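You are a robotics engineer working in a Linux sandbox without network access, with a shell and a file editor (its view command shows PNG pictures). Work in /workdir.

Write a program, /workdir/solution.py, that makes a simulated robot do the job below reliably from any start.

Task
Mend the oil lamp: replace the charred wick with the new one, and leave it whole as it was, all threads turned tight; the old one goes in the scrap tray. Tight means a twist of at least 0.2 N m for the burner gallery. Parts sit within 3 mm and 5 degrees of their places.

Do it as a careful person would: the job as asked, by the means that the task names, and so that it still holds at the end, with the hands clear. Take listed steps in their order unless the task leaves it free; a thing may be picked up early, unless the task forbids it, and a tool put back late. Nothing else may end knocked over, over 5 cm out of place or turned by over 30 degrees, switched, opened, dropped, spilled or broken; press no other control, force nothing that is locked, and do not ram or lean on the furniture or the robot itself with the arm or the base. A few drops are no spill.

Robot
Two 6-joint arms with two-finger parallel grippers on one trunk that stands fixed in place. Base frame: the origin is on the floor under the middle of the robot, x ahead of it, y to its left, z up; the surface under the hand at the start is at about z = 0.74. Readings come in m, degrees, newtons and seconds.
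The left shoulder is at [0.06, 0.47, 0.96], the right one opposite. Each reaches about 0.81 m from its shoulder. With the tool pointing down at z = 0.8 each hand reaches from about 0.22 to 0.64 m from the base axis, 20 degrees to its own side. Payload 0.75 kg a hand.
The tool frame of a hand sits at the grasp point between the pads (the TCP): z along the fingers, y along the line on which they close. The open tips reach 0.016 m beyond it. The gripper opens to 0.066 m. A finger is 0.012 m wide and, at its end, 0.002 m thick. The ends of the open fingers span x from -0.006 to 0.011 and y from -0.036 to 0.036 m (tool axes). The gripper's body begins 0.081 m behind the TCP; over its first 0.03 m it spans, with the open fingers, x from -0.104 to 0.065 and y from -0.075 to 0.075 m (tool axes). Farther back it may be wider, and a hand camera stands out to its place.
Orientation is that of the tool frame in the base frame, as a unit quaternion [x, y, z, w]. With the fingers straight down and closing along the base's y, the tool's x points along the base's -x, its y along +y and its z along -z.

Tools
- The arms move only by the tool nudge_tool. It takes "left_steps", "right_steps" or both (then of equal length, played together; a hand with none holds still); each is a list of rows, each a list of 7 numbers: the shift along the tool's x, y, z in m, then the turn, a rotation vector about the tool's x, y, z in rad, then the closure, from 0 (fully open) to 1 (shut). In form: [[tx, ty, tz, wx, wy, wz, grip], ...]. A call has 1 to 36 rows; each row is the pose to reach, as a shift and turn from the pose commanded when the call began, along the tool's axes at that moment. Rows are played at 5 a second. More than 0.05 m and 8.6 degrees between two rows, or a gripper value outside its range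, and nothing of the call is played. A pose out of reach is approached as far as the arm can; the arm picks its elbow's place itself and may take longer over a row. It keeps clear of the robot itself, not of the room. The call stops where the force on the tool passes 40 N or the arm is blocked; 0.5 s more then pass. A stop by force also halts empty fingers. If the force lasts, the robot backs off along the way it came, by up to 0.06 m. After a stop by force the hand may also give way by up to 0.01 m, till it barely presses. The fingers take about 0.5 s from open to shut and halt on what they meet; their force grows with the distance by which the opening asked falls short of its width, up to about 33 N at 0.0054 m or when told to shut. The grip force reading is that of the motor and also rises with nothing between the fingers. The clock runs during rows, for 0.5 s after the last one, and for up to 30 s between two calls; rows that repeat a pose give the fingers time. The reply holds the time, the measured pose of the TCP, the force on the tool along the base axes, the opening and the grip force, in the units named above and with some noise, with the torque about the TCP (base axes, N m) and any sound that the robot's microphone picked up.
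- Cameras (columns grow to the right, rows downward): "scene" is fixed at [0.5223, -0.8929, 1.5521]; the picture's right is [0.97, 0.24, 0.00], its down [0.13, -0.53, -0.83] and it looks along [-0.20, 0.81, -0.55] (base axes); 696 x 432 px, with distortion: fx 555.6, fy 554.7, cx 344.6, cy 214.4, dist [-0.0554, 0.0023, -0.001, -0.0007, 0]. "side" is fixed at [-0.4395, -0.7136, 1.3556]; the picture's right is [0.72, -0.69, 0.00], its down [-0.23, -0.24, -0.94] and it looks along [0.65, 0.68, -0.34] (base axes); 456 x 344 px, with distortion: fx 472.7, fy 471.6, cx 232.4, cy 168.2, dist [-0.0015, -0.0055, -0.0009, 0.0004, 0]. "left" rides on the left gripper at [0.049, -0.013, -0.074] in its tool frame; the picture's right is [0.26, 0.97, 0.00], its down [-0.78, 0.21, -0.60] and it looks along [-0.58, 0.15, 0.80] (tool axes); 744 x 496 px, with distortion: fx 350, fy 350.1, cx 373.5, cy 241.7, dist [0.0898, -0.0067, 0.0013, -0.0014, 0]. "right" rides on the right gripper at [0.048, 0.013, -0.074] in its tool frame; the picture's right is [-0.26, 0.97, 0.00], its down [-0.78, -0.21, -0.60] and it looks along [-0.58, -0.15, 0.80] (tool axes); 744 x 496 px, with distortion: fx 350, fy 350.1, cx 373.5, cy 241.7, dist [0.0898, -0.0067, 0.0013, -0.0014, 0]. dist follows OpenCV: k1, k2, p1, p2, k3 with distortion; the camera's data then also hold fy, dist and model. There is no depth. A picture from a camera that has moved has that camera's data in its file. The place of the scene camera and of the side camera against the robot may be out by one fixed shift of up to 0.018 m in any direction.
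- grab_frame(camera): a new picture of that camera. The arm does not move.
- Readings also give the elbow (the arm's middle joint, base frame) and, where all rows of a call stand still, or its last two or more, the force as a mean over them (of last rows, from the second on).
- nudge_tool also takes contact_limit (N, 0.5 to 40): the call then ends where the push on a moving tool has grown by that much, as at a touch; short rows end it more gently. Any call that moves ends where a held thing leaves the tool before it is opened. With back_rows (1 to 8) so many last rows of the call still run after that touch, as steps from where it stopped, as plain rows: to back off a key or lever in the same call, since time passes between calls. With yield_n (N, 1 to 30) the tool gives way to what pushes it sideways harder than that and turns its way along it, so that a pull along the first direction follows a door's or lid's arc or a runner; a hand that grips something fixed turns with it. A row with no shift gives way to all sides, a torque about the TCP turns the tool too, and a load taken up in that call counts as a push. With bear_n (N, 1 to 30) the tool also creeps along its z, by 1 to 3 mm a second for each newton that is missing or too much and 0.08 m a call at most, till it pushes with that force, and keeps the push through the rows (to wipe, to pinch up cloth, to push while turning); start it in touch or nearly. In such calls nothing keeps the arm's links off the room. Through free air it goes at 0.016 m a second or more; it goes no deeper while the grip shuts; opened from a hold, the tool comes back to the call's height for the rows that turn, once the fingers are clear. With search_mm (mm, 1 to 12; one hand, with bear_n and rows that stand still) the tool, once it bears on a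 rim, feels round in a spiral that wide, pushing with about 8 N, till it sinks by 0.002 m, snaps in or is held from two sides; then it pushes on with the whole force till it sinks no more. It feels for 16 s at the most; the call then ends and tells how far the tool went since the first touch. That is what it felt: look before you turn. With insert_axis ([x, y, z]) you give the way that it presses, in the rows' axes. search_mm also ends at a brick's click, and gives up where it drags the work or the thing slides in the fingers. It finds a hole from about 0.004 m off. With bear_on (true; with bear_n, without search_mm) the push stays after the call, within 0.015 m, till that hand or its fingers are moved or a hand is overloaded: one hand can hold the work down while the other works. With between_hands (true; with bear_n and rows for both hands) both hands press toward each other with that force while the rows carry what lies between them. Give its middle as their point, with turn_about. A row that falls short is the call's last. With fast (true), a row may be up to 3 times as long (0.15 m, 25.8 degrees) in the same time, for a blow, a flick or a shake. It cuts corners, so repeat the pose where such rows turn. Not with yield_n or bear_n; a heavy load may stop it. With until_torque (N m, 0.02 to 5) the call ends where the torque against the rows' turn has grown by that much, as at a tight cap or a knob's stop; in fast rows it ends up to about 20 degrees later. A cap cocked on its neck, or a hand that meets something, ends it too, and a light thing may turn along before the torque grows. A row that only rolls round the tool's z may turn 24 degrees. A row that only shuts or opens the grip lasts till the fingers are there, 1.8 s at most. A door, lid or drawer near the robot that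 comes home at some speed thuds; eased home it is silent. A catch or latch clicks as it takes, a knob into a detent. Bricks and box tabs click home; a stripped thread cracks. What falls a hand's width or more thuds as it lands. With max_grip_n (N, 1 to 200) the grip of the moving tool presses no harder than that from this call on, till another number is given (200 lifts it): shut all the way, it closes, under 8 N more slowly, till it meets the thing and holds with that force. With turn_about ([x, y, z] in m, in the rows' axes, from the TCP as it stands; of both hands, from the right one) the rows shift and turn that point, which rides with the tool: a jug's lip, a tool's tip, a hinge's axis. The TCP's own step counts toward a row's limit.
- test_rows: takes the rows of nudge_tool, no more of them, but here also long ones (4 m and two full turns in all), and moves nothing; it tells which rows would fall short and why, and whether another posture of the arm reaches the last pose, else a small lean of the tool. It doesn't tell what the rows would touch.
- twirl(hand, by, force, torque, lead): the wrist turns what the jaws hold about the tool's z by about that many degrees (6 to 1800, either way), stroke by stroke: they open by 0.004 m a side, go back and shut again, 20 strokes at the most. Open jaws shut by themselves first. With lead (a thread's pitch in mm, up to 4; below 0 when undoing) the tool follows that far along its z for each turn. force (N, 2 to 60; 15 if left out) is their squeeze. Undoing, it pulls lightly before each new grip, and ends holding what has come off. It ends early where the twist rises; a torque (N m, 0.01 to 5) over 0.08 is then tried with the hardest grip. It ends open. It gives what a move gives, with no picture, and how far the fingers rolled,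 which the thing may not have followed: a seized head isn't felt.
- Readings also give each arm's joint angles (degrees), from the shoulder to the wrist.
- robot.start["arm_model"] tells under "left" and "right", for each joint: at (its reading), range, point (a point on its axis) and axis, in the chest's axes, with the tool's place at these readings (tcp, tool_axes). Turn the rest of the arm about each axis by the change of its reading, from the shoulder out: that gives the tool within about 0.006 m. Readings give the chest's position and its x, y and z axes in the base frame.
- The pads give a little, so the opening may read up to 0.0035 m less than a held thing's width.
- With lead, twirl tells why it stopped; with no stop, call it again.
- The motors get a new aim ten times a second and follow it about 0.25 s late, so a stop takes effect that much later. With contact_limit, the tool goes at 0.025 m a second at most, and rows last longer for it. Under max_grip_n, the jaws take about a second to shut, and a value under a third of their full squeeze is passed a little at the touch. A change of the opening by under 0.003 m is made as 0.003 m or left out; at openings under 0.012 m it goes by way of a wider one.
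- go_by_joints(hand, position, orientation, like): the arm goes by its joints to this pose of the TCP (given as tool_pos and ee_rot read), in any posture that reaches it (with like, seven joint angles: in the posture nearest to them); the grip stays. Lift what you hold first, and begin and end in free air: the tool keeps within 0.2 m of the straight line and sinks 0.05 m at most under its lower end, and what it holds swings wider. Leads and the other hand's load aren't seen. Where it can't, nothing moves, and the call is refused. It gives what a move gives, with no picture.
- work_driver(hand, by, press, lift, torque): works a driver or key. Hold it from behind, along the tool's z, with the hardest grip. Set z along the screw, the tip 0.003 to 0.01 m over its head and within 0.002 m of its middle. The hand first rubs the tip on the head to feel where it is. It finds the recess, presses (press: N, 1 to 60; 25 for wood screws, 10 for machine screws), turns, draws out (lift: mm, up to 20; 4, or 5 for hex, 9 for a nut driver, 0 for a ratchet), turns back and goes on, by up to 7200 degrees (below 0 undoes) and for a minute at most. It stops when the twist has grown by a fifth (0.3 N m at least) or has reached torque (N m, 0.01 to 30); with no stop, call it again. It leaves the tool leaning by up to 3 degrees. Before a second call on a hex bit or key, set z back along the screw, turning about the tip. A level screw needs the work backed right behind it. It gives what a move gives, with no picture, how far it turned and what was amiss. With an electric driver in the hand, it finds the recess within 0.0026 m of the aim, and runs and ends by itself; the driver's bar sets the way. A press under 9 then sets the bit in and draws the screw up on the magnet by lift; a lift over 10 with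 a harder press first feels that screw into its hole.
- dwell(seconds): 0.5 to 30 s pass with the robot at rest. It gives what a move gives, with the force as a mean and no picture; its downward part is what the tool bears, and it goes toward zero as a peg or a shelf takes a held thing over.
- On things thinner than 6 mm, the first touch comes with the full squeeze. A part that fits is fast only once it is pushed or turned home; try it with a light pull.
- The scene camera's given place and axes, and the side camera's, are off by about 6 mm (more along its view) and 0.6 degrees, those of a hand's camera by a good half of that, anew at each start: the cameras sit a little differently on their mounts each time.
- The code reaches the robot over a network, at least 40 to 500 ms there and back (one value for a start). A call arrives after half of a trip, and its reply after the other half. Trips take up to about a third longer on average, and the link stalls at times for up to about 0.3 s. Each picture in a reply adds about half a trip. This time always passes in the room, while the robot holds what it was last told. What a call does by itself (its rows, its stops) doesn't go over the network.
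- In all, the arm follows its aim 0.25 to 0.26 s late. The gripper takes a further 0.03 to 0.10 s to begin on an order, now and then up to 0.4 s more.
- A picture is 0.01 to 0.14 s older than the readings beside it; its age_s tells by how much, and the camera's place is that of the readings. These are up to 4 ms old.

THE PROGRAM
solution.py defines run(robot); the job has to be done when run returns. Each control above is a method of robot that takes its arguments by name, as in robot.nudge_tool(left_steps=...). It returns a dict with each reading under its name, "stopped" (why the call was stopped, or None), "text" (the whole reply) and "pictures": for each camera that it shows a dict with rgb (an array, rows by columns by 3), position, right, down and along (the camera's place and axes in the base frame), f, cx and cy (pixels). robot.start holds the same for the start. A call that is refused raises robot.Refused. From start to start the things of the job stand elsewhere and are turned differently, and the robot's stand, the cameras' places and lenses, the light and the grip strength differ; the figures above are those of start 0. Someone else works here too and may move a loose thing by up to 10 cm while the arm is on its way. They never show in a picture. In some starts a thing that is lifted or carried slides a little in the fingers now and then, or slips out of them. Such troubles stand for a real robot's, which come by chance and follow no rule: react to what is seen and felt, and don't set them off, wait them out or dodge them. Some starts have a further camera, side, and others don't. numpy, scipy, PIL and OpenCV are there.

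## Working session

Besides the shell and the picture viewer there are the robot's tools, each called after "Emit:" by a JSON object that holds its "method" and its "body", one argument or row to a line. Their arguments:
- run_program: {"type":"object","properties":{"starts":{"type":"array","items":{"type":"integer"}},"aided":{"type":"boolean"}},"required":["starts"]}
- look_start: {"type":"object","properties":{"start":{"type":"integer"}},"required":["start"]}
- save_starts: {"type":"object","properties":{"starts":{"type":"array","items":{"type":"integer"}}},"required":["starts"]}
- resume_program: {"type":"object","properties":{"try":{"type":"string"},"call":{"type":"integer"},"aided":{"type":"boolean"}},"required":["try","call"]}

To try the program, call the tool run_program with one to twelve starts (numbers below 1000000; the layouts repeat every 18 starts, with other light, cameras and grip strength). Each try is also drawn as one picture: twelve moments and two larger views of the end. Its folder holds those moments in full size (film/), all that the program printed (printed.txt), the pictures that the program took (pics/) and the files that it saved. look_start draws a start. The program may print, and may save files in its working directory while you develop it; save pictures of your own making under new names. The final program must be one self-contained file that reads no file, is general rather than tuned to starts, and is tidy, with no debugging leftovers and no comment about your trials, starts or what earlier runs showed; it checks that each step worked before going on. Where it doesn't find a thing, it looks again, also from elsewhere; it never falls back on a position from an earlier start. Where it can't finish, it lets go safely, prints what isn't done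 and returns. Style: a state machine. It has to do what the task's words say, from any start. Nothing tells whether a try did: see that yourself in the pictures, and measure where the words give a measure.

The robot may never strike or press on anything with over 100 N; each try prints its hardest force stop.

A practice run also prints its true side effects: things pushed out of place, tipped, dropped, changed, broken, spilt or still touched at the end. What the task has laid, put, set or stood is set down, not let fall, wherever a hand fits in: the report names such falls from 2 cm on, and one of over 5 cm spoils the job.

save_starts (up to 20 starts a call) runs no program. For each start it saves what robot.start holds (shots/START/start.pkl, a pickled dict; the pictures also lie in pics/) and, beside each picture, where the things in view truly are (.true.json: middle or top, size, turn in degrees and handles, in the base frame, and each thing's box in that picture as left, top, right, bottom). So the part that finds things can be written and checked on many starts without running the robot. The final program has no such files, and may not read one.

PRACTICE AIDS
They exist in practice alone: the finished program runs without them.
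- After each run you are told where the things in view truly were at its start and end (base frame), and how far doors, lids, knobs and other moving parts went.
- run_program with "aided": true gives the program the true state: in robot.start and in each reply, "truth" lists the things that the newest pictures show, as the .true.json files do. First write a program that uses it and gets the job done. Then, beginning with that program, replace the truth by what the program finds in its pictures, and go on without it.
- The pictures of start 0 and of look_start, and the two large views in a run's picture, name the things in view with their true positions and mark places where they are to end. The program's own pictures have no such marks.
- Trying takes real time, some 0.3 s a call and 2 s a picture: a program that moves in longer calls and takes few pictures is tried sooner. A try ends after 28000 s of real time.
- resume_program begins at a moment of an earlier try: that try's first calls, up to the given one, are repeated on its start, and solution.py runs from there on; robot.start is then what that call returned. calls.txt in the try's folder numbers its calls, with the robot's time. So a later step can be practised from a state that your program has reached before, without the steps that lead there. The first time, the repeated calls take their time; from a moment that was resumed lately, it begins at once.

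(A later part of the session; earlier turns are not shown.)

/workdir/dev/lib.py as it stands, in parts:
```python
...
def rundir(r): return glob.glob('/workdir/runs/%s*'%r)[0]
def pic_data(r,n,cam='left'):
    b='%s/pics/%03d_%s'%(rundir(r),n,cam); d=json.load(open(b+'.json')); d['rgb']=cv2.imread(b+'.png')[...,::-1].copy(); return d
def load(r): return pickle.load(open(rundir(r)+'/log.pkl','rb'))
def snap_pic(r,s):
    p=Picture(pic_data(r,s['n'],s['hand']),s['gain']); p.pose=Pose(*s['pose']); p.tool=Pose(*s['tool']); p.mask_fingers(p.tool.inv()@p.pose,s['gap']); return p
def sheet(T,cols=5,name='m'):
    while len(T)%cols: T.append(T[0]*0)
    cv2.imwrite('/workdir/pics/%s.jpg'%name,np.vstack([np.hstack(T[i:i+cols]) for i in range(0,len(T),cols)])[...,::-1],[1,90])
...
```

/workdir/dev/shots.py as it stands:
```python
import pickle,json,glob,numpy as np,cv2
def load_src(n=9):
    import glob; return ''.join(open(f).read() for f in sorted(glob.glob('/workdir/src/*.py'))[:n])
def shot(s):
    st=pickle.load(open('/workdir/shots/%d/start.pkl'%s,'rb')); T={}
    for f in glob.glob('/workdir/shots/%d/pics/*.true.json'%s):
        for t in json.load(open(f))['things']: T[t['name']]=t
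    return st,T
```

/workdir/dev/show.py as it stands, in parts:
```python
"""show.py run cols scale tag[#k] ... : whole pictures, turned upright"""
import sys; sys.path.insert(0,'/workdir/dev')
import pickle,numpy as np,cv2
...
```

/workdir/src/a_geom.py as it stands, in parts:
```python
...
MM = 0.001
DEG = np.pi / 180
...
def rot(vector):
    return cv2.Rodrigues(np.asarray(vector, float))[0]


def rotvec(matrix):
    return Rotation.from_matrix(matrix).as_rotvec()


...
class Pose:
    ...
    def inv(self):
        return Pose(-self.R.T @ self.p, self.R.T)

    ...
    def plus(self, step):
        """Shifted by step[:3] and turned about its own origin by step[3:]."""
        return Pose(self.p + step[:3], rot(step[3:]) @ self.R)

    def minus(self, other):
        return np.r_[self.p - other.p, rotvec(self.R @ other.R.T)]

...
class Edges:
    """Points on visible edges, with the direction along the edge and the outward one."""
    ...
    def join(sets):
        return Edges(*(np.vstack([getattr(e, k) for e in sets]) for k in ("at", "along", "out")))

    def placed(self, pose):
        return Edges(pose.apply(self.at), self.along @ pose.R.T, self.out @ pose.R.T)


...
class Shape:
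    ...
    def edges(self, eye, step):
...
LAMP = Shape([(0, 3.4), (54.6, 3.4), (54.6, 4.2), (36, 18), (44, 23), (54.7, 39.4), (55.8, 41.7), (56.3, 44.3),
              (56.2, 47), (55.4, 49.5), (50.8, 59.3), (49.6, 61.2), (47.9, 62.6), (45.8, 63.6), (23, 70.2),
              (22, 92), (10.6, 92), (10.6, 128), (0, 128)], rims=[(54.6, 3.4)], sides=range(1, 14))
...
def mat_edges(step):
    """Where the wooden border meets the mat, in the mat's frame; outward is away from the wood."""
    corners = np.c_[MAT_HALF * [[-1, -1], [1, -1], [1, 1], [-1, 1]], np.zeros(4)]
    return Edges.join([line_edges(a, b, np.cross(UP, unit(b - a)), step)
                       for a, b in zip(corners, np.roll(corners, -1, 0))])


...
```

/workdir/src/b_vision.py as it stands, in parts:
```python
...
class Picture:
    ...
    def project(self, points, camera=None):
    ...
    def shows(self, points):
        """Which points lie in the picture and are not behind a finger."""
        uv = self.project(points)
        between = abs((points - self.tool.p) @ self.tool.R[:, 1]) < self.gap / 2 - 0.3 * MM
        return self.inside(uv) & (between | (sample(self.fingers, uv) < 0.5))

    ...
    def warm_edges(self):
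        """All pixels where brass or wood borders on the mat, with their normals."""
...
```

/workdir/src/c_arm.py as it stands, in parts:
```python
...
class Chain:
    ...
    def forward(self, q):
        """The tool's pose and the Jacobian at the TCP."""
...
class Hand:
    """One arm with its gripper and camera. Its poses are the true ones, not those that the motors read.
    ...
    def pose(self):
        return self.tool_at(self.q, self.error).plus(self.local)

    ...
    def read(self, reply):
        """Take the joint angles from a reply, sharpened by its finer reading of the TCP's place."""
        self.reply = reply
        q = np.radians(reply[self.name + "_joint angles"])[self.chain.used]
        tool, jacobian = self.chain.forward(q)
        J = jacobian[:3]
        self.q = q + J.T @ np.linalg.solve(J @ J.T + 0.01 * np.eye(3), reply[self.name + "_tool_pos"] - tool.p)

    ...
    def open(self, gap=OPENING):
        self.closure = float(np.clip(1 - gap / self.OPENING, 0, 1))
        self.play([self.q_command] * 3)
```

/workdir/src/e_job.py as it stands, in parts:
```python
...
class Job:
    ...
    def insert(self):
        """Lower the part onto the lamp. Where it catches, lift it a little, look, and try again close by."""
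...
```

```bash
cd /workdir && python3 - <<'EOF'
s=open('dev/lib.py').read()
i=s.index('def pic_data'); j=s.index('def load(')
s=s[:i]+'''def pic_data(r,n,cam=None):
    d=rundir(r); calls=[int(l.split()[0]) for l in open(d+'/calls.txt') if 'grab_frame' in l]
    fs=sorted((f for f in glob.glob(d+'/pics/*.png') if not os.path.basename(f).startswith('000')),key=lambda f:int(os.path.basename(f).split('_')[0]))
    b=fs[calls.index(n)][:-4]; d=json.load(open(b+'.json')); d['rgb']=cv2.imread(b+'.png')[...,::-1].copy(); return d
'''+s[j:]
open('dev/lib.py','w').write(s)
EOF
cat runs/012_start0/pics/004_left.json; echo;  python3 /tmp/a1.py | sed 's/np.int64//g; s/[()]//g' | cut -c1-170
```

```text
{"position": [0.2656, 0.3347, 1.1426], "right": [0.7061, 0.7081, 0.0039], "down": [0.5697, -0.5713, 0.5908], "along": [0.4205, -0.4148, -0.8068], "f": 350.0, "cx": 373.5, "cy": 241.7, "fy": 350.1, "dist": [0.0898, -0.0067, 0.0013, -0.0014, 0], "model": "radial", "age_s": 0.025}
[-1.03  3.08  2.34  0.18  0.08 -0.43]
011_start0 3 s0 [148, 214, 262, 357] [-1.27 -0.29 -0.50] [ 0.01 -0.24 -0.01] sd [ 1.49  1.04  0.56  0.12  0.20  0.06]
011_start0 5 s [125, 195, 249, 347] [-0.16  0.18 -0.21] [-0.04 -0.06 -0.02] sd [ 0.92  0.61  0.41  0.06  0.15  0.08]
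011_start0 7 s [56, 62, 248, 364] [ 0.40  0.92 -0.43] [-0.13 -0.03 -0.19] sd [ 0.97  1.68  0.91  0.23  0.13  0.36]
011_start0 9 s [106, 121, 207, 319] [-0.28  0.36 -0.46] [-0.05 -0.10 -0.04] sd [ 0.91  0.93  0.52  0.10  0.14  0.09]
011_start0 11 s [177, 209, 240, 333] [ 0.28  0.22 -0.10] [-0.04  0.01 -0.01] sd [ 1.37  0.68  0.59  0.07  0.20  0.04]
011_start0 13 chimney above [109, 121, 88, 162] [-0.11 -0.28  0.23] [ 0.04 -0.03  0.02] sd [ 1.54  0.90  0.70  0.13  0.24  0.07]
011_start0 16 chimney at [89, 120, 88, 168] [-0.26 -0.18  0.09] [ 0.03 -0.06  0.02] sd [ 1.62  0.76  0.60  0.12  0.29  0.07]
011_start0 18 chimney grip [58, 90, 89, 168] [-0.19 -0.05  0.04] [ 0.01 -0.06 -0.01] sd [ 1.61  3.68  0.74  0.77  0.29  0.37]
011_start0 24 chimney set [36, 57, 0, 0] [ 0.35  0.29  0.26] [-0.13  0.03 -0.15] sd [ 3.86  2.88  4.53  0.71  0.93  0.36]
011_start0 28 chimney left [63, 76, 0, 0] [ 0.01 -0.17 -0.03] [ 0.00 -0.04 -0.00] sd [ 3.99  3.01  4.71  0.62  0.82  0.26]
011_start0 32 lamp1 side [83, 99, 175, 276] [-0.16  0.01 -0.29] [-0.02 -0.08 -0.01] sd [ 0.83  0.86  0.59  0.15  0.16  0.14]
011_start0 34 lamp1 top [115, 115, 97, 171] [-0.35 -0.17  0.03] [ 0.04 -0.09  0.03] sd [ 1.22  0.60  0.36  0.11  0.24  0.07]
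011_start0 36 gallery above [69, 69, 103, 185] [-0.43 -0.07  0.42] [-0.01 -0.12 -0.06] sd [ 0.75  0.49  0.38  0.06  0.13  0.12]
011_start0 39 gallery at [23, 58, 74, 126] [-0.22 -0.82  0.16] [ 0.22 -0.07 -0.31] sd [ 0.59  2.30  0.33  0.63  0.13  0.82]
011_start0 41 gallery grip [13, 48, 72, 112] [-0.06 -0.94  0.08] [ 0.24 -0.02 -0.38] sd [ 0.64  2.35  0.36  0.65  0.16  0.86]
011_start0 47 turn [26, 69, 67, 114] [-0.41 -0.31  0.50] [ 0.08 -0.15 -0.08] sd [ 0.62  0.49  0.40  0.13  0.14  0.13]
011_start0 49 turn [44, 104, 82, 116] [ 0.50  3.48 -1.03] [-1.26 -0.08 -0.92] sd [ 0.80  0.44  0.31  0.06  0.21  0.14]
011_start0 51 turn [91, 125, 84, 116] [-0.00  0.03  0.02] [-0.00 -0.02  0.01] sd [ 0.39  0.36  0.17  0.04  0.08  0.04]
011_start0 54 tug [85, 126, 79, 116] [-0.23 -2.00 -0.14] [-0.04  0.10  0.03] sd [ 0.40  0.37  0.18  0.04  0.08  0.04]
011_start0 67 turn [52, 75, 76, 113] [-2.42  0.80 -0.69] [-0.12 -0.22 -0.10] sd [ 0.89  2.30  0.48  0.75  0.21  0.60]
011_start0 69 turn [101, 125, 81, 115] [-1.91 -0.83  0.02] [-0.01 -0.01  0.01] sd [ 0.38  0.36  0.18  0.04  0.08  0.04]
011_start0 72 tug [92, 125, 82, 116] [-1.80 -2.27 -0.07] [-0.02  0.01  0.02] sd [ 0.39  0.36  0.18  0.04  0.08  0.04]
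011_start0 81 turn [52, 73, 74, 109] [-2.23 -1.33 -0.21] [-0.29  0.05 -0.32] sd [ 0.89  2.35  0.50  0.78  0.21  0.61]
011_start0 83 turn [96, 124, 80, 114] [-2.34 -2.09 -0.12] [-0.05  0.10  0.01] sd [ 0.38  0.37  0.17  0.04  0.08  0.04]
011_start0 86 tug [113, 126, 81, 117] [-2.30 -2.20 -0.19] [-0.03  0.11  0.01] sd [ 0.38  0.37  0.18  0.04  0.08  0.04]
011_start0 88 gallery lift [114, 128, 80, 121] [-2.37 -2.16 -0.10] [-0.04  0.09  0.02] sd [ 0.40  0.37  0.18  0.04  0.08  0.04]
011_start0 90 gallery lift [118, 131, 81, 125] [-2.41 -2.05 -0.08] [-0.05  0.08  0.02] sd [ 0.42  0.38  0.18  0.04  0.08  0.04]
011_start0 92 gallery lift [137, 151, 92, 182] [-2.35 -2.09 -0.01] [-0.06  0.08  0.02] sd [ 0.59  0.45  0.24  0.05  0.10  0.04]
011_start0 96 gallery set [43, 43, 0, 0] [-0.19  0.00 -0.44] [ 0.02  0.17 -0.01] sd [ 4.83  5.00  4.02  0.60  0.97  1.38]
011_start0 100 gallery left [59, 59, 21, 24] [-0.53 -3.55  1.29] [-0.01  0.54 -0.02] sd [ 1.48  2.57  1.21  0.38  0.39  0.55]
011_start0 104 lamp2 side [84, 93, 197, 287] [-1.20 -0.73 -0.86] [ 0.16  0.11  0.11] sd [ 0.84  1.17  0.65  0.21  0.16  0.19]
011_start0 106 lamp2 top [116, 116, 105, 169] [-1.09 -0.28 -0.36] [ 0.14  0.28  0.06] sd [ 1.21  0.60  0.36  0.11  0.24  0.06]
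011_start0 108 spreader above [103, 116, 137, 187] [-1.50 -0.19 -1.05] [ 0.15  0.13  0.08] sd [ 1.05  0.59  0.32  0.11  0.21  0.07]
011_start0 111 spreader at [95, 114, 136, 172] [-1.58  0.16 -1.30] [ 0.14  0.08  0.07] sd [ 0.98  0.54  0.28  0.10  0.21  0.07]
011_start0 113 spreader grip [53, 68, 105, 132] [-1.31  0.27 -1.31] [ 0.10  0.13  0.04] sd [ 1.07  2.77  0.53  0.75  0.23  0.47]
011_start0 115 spreader lift [53, 69, 104, 142] [-1.09  0.32 -1.15] [ 0.14  0.19  0.07] sd [ 1.10  2.84  0.54  0.76  0.23  0.46]
011_start0 117 spreader lift [51, 69, 110, 154] [-0.95  0.41 -1.56] [ 0.09  0.18  0.04] sd [ 1.15  2.94  0.56  0.76  0.24  0.45]
011_start0 119 spreader lift [52, 75, 121, 176] [-0.41  0.22 -1.48] [ 0.08  0.27  0.06] sd [ 1.29  3.20  0.60  0.75  0.25  0.40]
011_start0 122 spreader set [8, 15, 0, 0] [-1.40  0.00 -1.19] [ 0.07  0.41 -0.08] sd [ 3.95  5.00  4.27  1.19  1.20  1.04]
011_start0 126 spreader left [32, 43, 23, 25] [-0.87 -2.14 -1.64] [ 0.37  0.27  0.21] sd [ 1.79  1.57  3.62  0.69  0.84  0.41]
011_start0 130 lamp3 side [76, 90, 242, 330] [-0.41 -0.79 -1.15] [ 0.20  0.17  0.19] sd [ 0.79  1.02  0.61  0.19  0.16  0.18]
011_start0 132 lamp3 top [113, 113, 141, 169] [-0.58 -0.17 -1.30] [ 0.21  0.27  0.12] sd [ 1.04  0.57  0.29  0.11  0.21  0.07]
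011_start0 134 tube above [113, 114, 150, 174] [-1.09 -0.07 -1.44] [ 0.19  0.15  0.12] sd [ 0.96  0.54  0.27  0.10  0.20  0.07]
011_start0 136 tube at [81, 95, 113, 141] [-0.88  0.19 -1.58] [ 0.17  0.14  0.11] sd [ 0.83  0.47  0.23  0.09  0.19  0.07]
011_start0 138 tube grip [47, 55, 97, 107] [-0.43  0.99 -1.64] [-0.13  0.23 -0.10] sd [ 0.90  2.32  0.49  0.72  0.21  0.52]
011_start0 140 tube lift [49, 59, 96, 111] [-0.29  1.05 -1.68] [-0.16  0.25 -0.11] sd [ 0.94  2.31  0.49  0.71  0.21  0.50]
011_start0 142 tube lift [50, 68, 100, 113] [-0.18  1.56 -1.71] [-0.25  0.27 -0.17] sd [ 0.99  2.51  0.53  0.73  0.22  0.50]
011_start0 144 tube lift [56, 77, 114, 167] [-0.41  0.03 -1.57] [ 0.16  0.26  0.13] sd [ 1.21  3.13  0.58  0.76  0.24  0.42]
011_start0 148 tube set [9, 19, 28, 29] [ 0.58 -1.35  0.06] [ 0.30  0.74  0.35] sd [ 2.53  2.65  3.51  0.69  0.89  0.94]
011_start0 152 tube left [39, 47, 30, 61] [-0.24 -0.53 -1.20] [ 0.02  0.29  0.04] sd [ 1.61  1.95  1.46  0.37  0.58  0.35]
011_start0 156 lamp4 side [77, 90, 224, 306] [ 0.17 -0.74 -1.12] [ 0.17  0.25  0.17] sd [ 0.77  1.00  0.58  0.19  0.15  0.18]
011_start0 158 lamp4 top [112, 113, 158, 170] [-0.28 -0.05 -1.39] [ 0.16  0.32  0.10] sd [ 1.04  0.57  0.28  0.11  0.21  0.07]
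011_start0 160 wick above [113, 114, 149, 177] [-0.30 -0.10 -1.61] [ 0.16  0.27  0.10] sd [ 0.97  0.55  0.27  0.10  0.20  0.07]
011_start0 162 wick at [86, 97, 129, 144] [-0.50 -0.09 -1.76] [ 0.16  0.20  0.12] sd [ 0.83  0.48  0.22  0.09  0.19  0.07]
011_start0 164 wick grip [44, 53, 104, 108] [ 0.09  1.02 -1.59] [-0.16  0.34 -0.12] sd [ 0.91  2.29  0.48  0.70  0.21  0.50]
011_start0 166 wick lift [44, 60, 102, 108] [-0.01  0.74 -1.83] [-0.06  0.28 -0.04] sd [ 0.95  2.46  0.50  0.73  0.21  0.50]
011_start0 168 wick lift [45, 62, 106, 117] [ 0.06  0.71 -1.65] [-0.04  0.33  0.01] sd [ 1.01  2.55  0.51  0.73  0.22  0.48]
011_start0 170 wick lift [45, 69, 103, 159] [ 0.38  0.21 -1.52] [ 0.11  0.39  0.07] sd [ 1.30  3.16  0.60  0.77  0.26  0.42]
011_start0 173 wick set [36, 49, 0, 0] [-0.17 -1.00 -1.36] [-0.02  0.01  0.01] sd [ 4.71  3.45  2.73  0.36  0.63  0.64]
011_start0 177 wick left [69, 82, 0, 0] [-0.42 -1.34 -1.50] [-0.01  0.05  0.05] sd [ 4.59  3.15  3.33  0.34  0.67  0.46]
011_start0 181 lamp5 side [77, 89, 233, 314] [ 0.32 -2.06 -0.41] [ 0.39  0.35  0.38] sd [ 0.79  1.55  0.80  0.31  0.16  0.29]
011_start0 183 lamp5 top [112, 112, 156, 166] [-0.09 -0.15 -1.50] [ 0.15  0.33  0.09] sd [ 1.03  0.57  0.29  0.11  0.21  0.07]
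012_start0 3 survey  [122, 213, 265, 361] [ -2.58 -13.42   6.97] [ 1.82  0.29  1.18] sd [ 1.69  2.35  1.33  0.33  0.22  0.17]
012_start0 5 survey  [129, 195, 246, 356] [ -1.51 -14.09   7.30] [ 2.37  0.65  1.66] sd [ 0.90  0.62  0.39  0.06  0.15  0.07]
012_start0 7 survey  [104, 121, 226, 326] [  0.40 -13.32   2.38] [ 1.91  0.34  1.22] sd [ 0.92  0.92  0.51  0.10  0.14  0.09]
012_start0 9 survey  [171, 206, 220, 338] [  1.27 -15.37   3.76] [ 2.22  0.41  0.88] sd [ 1.44  0.69  0.61  0.07  0.21  0.04]
012_start0 10 survey  [172, 206, 223, 339] [  1.41 -14.92   3.66] [ 2.18  0.41  0.80] sd [ 1.44  0.69  0.60  0.07  0.21  0.04]
012_start0 12 survey  [135, 140, 111, 136] [  0.16 -10.97   2.14] [ 1.87  0.34  0.79] sd [ 1.05  1.03  0.50  0.14  0.17  0.10]
012_start0 14 grasp chimney [100, 119, 116, 161] [ -0.30 -11.68   2.90] [ 2.08  0.12  0.67] sd [ 1.78  1.03  0.72  0.16  0.28  0.07]
012_start0 26 lift chimney [60, 99, 68, 154] [ -0.30 -10.16   2.85] [ 1.77  0.11  0.71] sd [ 2.09  1.37  0.88  0.21  0.33  0.12]
012_start0 28 set_down chimney [81, 81, 9, 9] [-0.47 -2.64  6.91] [ 1.12  0.69  0.61] sd [ 1.81  2.35  1.62  0.39  0.40  0.18]
```

```bash
cd /workdir && cat > /tmp/a2.py <<'EOF'
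import sys; sys.path.insert(0,'/workdir/dev')
from lib import *
r='012_start0'; S=load(r)[0]; T=[]
for s in (S[0],S[1],S[3],S[5]):
    p=snap_pic(r,s); mat=Pose(*s['things']['mat'][:2]); L=Pose(*s['things']['lamp'][:2]); print(mat.p,rotvec(mat.R)/DEG,L.p)
    e=Edges.join([mat_edges(8*MM).placed(mat),LAMP.edges(p.pose.p-L.p,4*MM).placed(L)]); uv=p.project(e.at[p.shows(e.at)])
    im=np.clip(p.rgb,0,255).astype(np.uint8)
    for u,v in p.warm_edges()[0]: im[int(v),int(u)]=(0,255,0)
    for u,v in uv: cv2.circle(im,(int(u*16),int(v*16)),18,(255,0,255),-1,cv2.LINE_AA,4)
    T.append(im[::-1,::-1])
sheet(T,2)
EOF
python3 /tmp/a2.py
```

```text
[ 0.32  0.10  0.75] [ 0.00  0.00 -0.26] [ 0.36  0.10  0.75]
[ 0.33  0.11  0.75] [ 0.00  0.00 -0.19] [ 0.37  0.12  0.75]
[ 0.32  0.11  0.75] [ 0.00  0.00  0.37] [ 0.36  0.12  0.75]
[ 0.33  0.11  0.75] [ 0.00  0.00  0.43] [ 0.37  0.12  0.75]
```

View /workdir/pics/m.jpg

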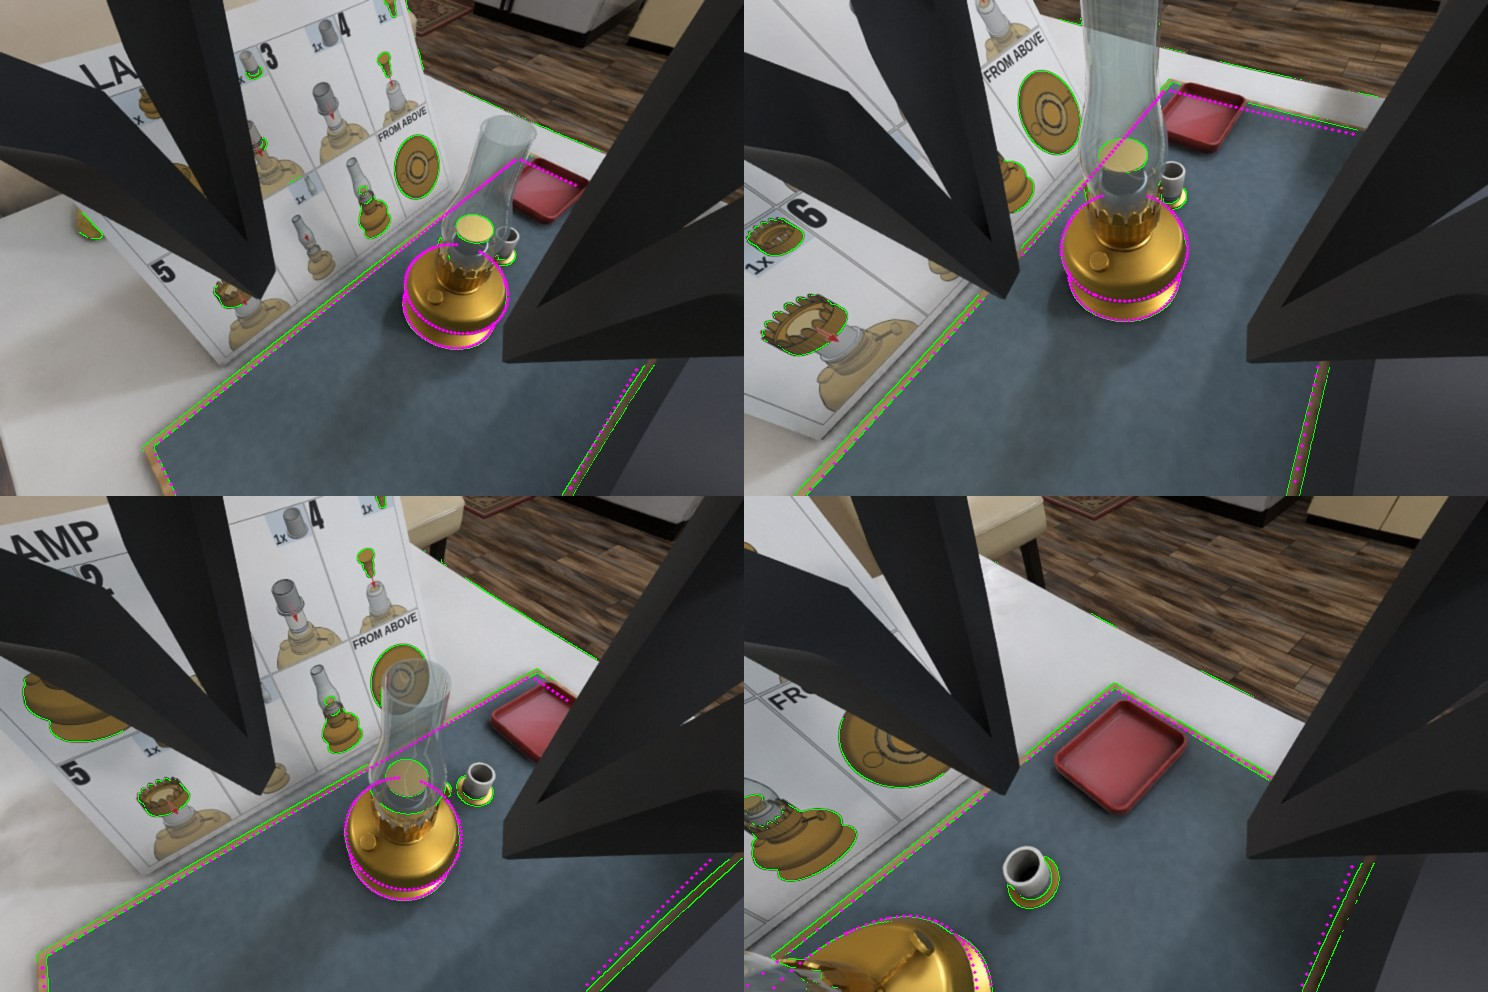

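```bash
cd /workdir && cat > /tmp/a3.py <<'EOF'
import sys; sys.path.insert(0,'/workdir/dev')
from lib import *
from shots import shot
from scipy.optimize import least_squares
st,T=shot(0)
class R: start=st
h=Hand(R,'left')
D=[d for d in pickle.load(open('dev/poses3.pkl','rb')) if d[1] not in (49,) and d[6][1][0]+d[6][0][0]>60]
loc=np.diag(np.r_[[0.25*MM]*3,[0.04*DEG]*3]**2)
W=[np.linalg.cholesky(np.linalg.inv(d[5]+loc)).T for d in D]
def cam(q,e):
    J=h.chain.forward(q)[1]; dq=e[:6].copy(); dq[[1,2,4]]+=e[18:21]*J[2,[1,2,4]]; dq+=e[27:33]*(q-h.chain.rest)
    return h.base(e)@h.chain.forward(q+dq)[0]@Pose(e[21:24],rot(e[24:27]))@h.mount.plus(e[12:18])
base=np.r_[np.array([0.7,0.7,0.7,2.5,3,3.5])*DEG,np.array([10,10,15])*MM,np.array([.6,.6,2])*DEG,[.3*MM]*3,[.2*DEG]*3]
t=1e-7
for name,sd in (('now',np.r_[base,[t]*15]),('sag',np.r_[base,[3*DEG]*3,[t]*12]),('tool',np.r_[base,[t]*3,[3*MM]*3,[1*DEG]*3,[t]*6]),('both',np.r_[base,[3*DEG]*3,[3*MM]*3,[1*DEG]*3,[t]*6]),('scale',np.r_[base,[3*DEG]*3,[3*MM]*3,[1*DEG]*3,[.02]*6])):
    def res(z): return np.r_[np.concatenate([w@Pose(d[3],d[4]).minus(cam(d[2],z*sd)) for w,d in zip(W,D)]),z]
    r=least_squares(res,np.zeros(33),loss='soft_l1',max_nfev=12); e=r.x*sd
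    print(name,'chi2 %.0f'%np.sum(r.fun[:-33]**2),'n',len(D),'prior %.0f'%np.sum(r.x**2)); print('  joints',e[:6]/DEG,'base',e[6:9]*1e3,e[9:12]/DEG,'mount',e[12:15]*1e3,e[15:18]/DEG,'\n  sag',e[18:21]/DEG,'tool',e[21:24]*1e3,e[24:27]/DEG,'scale',e[27:]*100)
EOF
time python3 /tmp/a3.py
```

```text
now chi2 142 n 64 prior 4
  joints [ 0.03 -0.33  0.06 -1.09 -1.05  1.53] base [-3.49 -1.33  0.11] [-0.04  0.41 -0.23] mount [-0.03  0.38 -0.04] [-0.07 -0.08 -0.11] 
  sag [ 0.00  0.00 -0.00] tool [-0.00  0.00 -0.00] [-0.00  0.00 -0.00] scale [ 0.00  0.00 -0.00  0.00 -0.00  0.00]
sag chi2 143 n 64 prior 3
  joints [ 0.03 -0.35  0.03 -1.10 -1.07  1.53] base [-3.50 -1.37  0.24] [-0.04  0.42 -0.23] mount [-0.02  0.37  0.01] [-0.06 -0.08 -0.10] 
  sag [-0.02 -0.14 -0.02] tool [ 0.00  0.00 -0.00] [-0.00 -0.00  0.00] scale [ 0.00  0.00  0.00 -0.00 -0.00  0.00]
tool chi2 142 n 64 prior 1
  joints [ 0.03 -0.32  0.05 -1.09 -1.05  1.51] base [-3.53 -1.33 -0.09] [-0.04  0.41 -0.23] mount [-0.00  0.01 -0.00] [-0.01 -0.00 -0.01] 
  sag [ 0.00  0.00  0.00] tool [-0.11  0.56 -0.31] [-0.06 -0.08 -0.11] scale [-0.00  0.00 -0.00 -0.00 -0.00  0.00]
both chi2 141 n 64 prior 1
  joints [ 0.03 -0.32  0.01 -1.10 -1.06  1.51] base [-3.56 -1.37  0.32] [-0.05  0.41 -0.23] mount [-0.00  0.01  0.00] [-0.01 -0.00 -0.01] 
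  sag [-0.01 -0.18 -0.04] tool [-0.11  0.56  0.01] [-0.06 -0.08 -0.11] scale [-0.00 -0.00  0.00 -0.00 -0.00  0.00]
scale chi2 129 n 64 prior 2
  joints [ 0.03 -0.11 -0.36 -1.10 -1.02  1.50] base [-3.83 -1.11 -0.40] [-0.08  0.38 -0.23] mount [-0.00  0.01 -0.00] [-0.01 -0.00 -0.01] 
  sag [ 0.36 -1.00  2.07] tool [-0.11  0.57 -0.21] [-0.05 -0.07 -0.11] scale [-0.04  0.11 -0.03 -0.39 -0.33  0.02]
real	0m43.345s
user	0m47.334s
sys	0m0.199s
```

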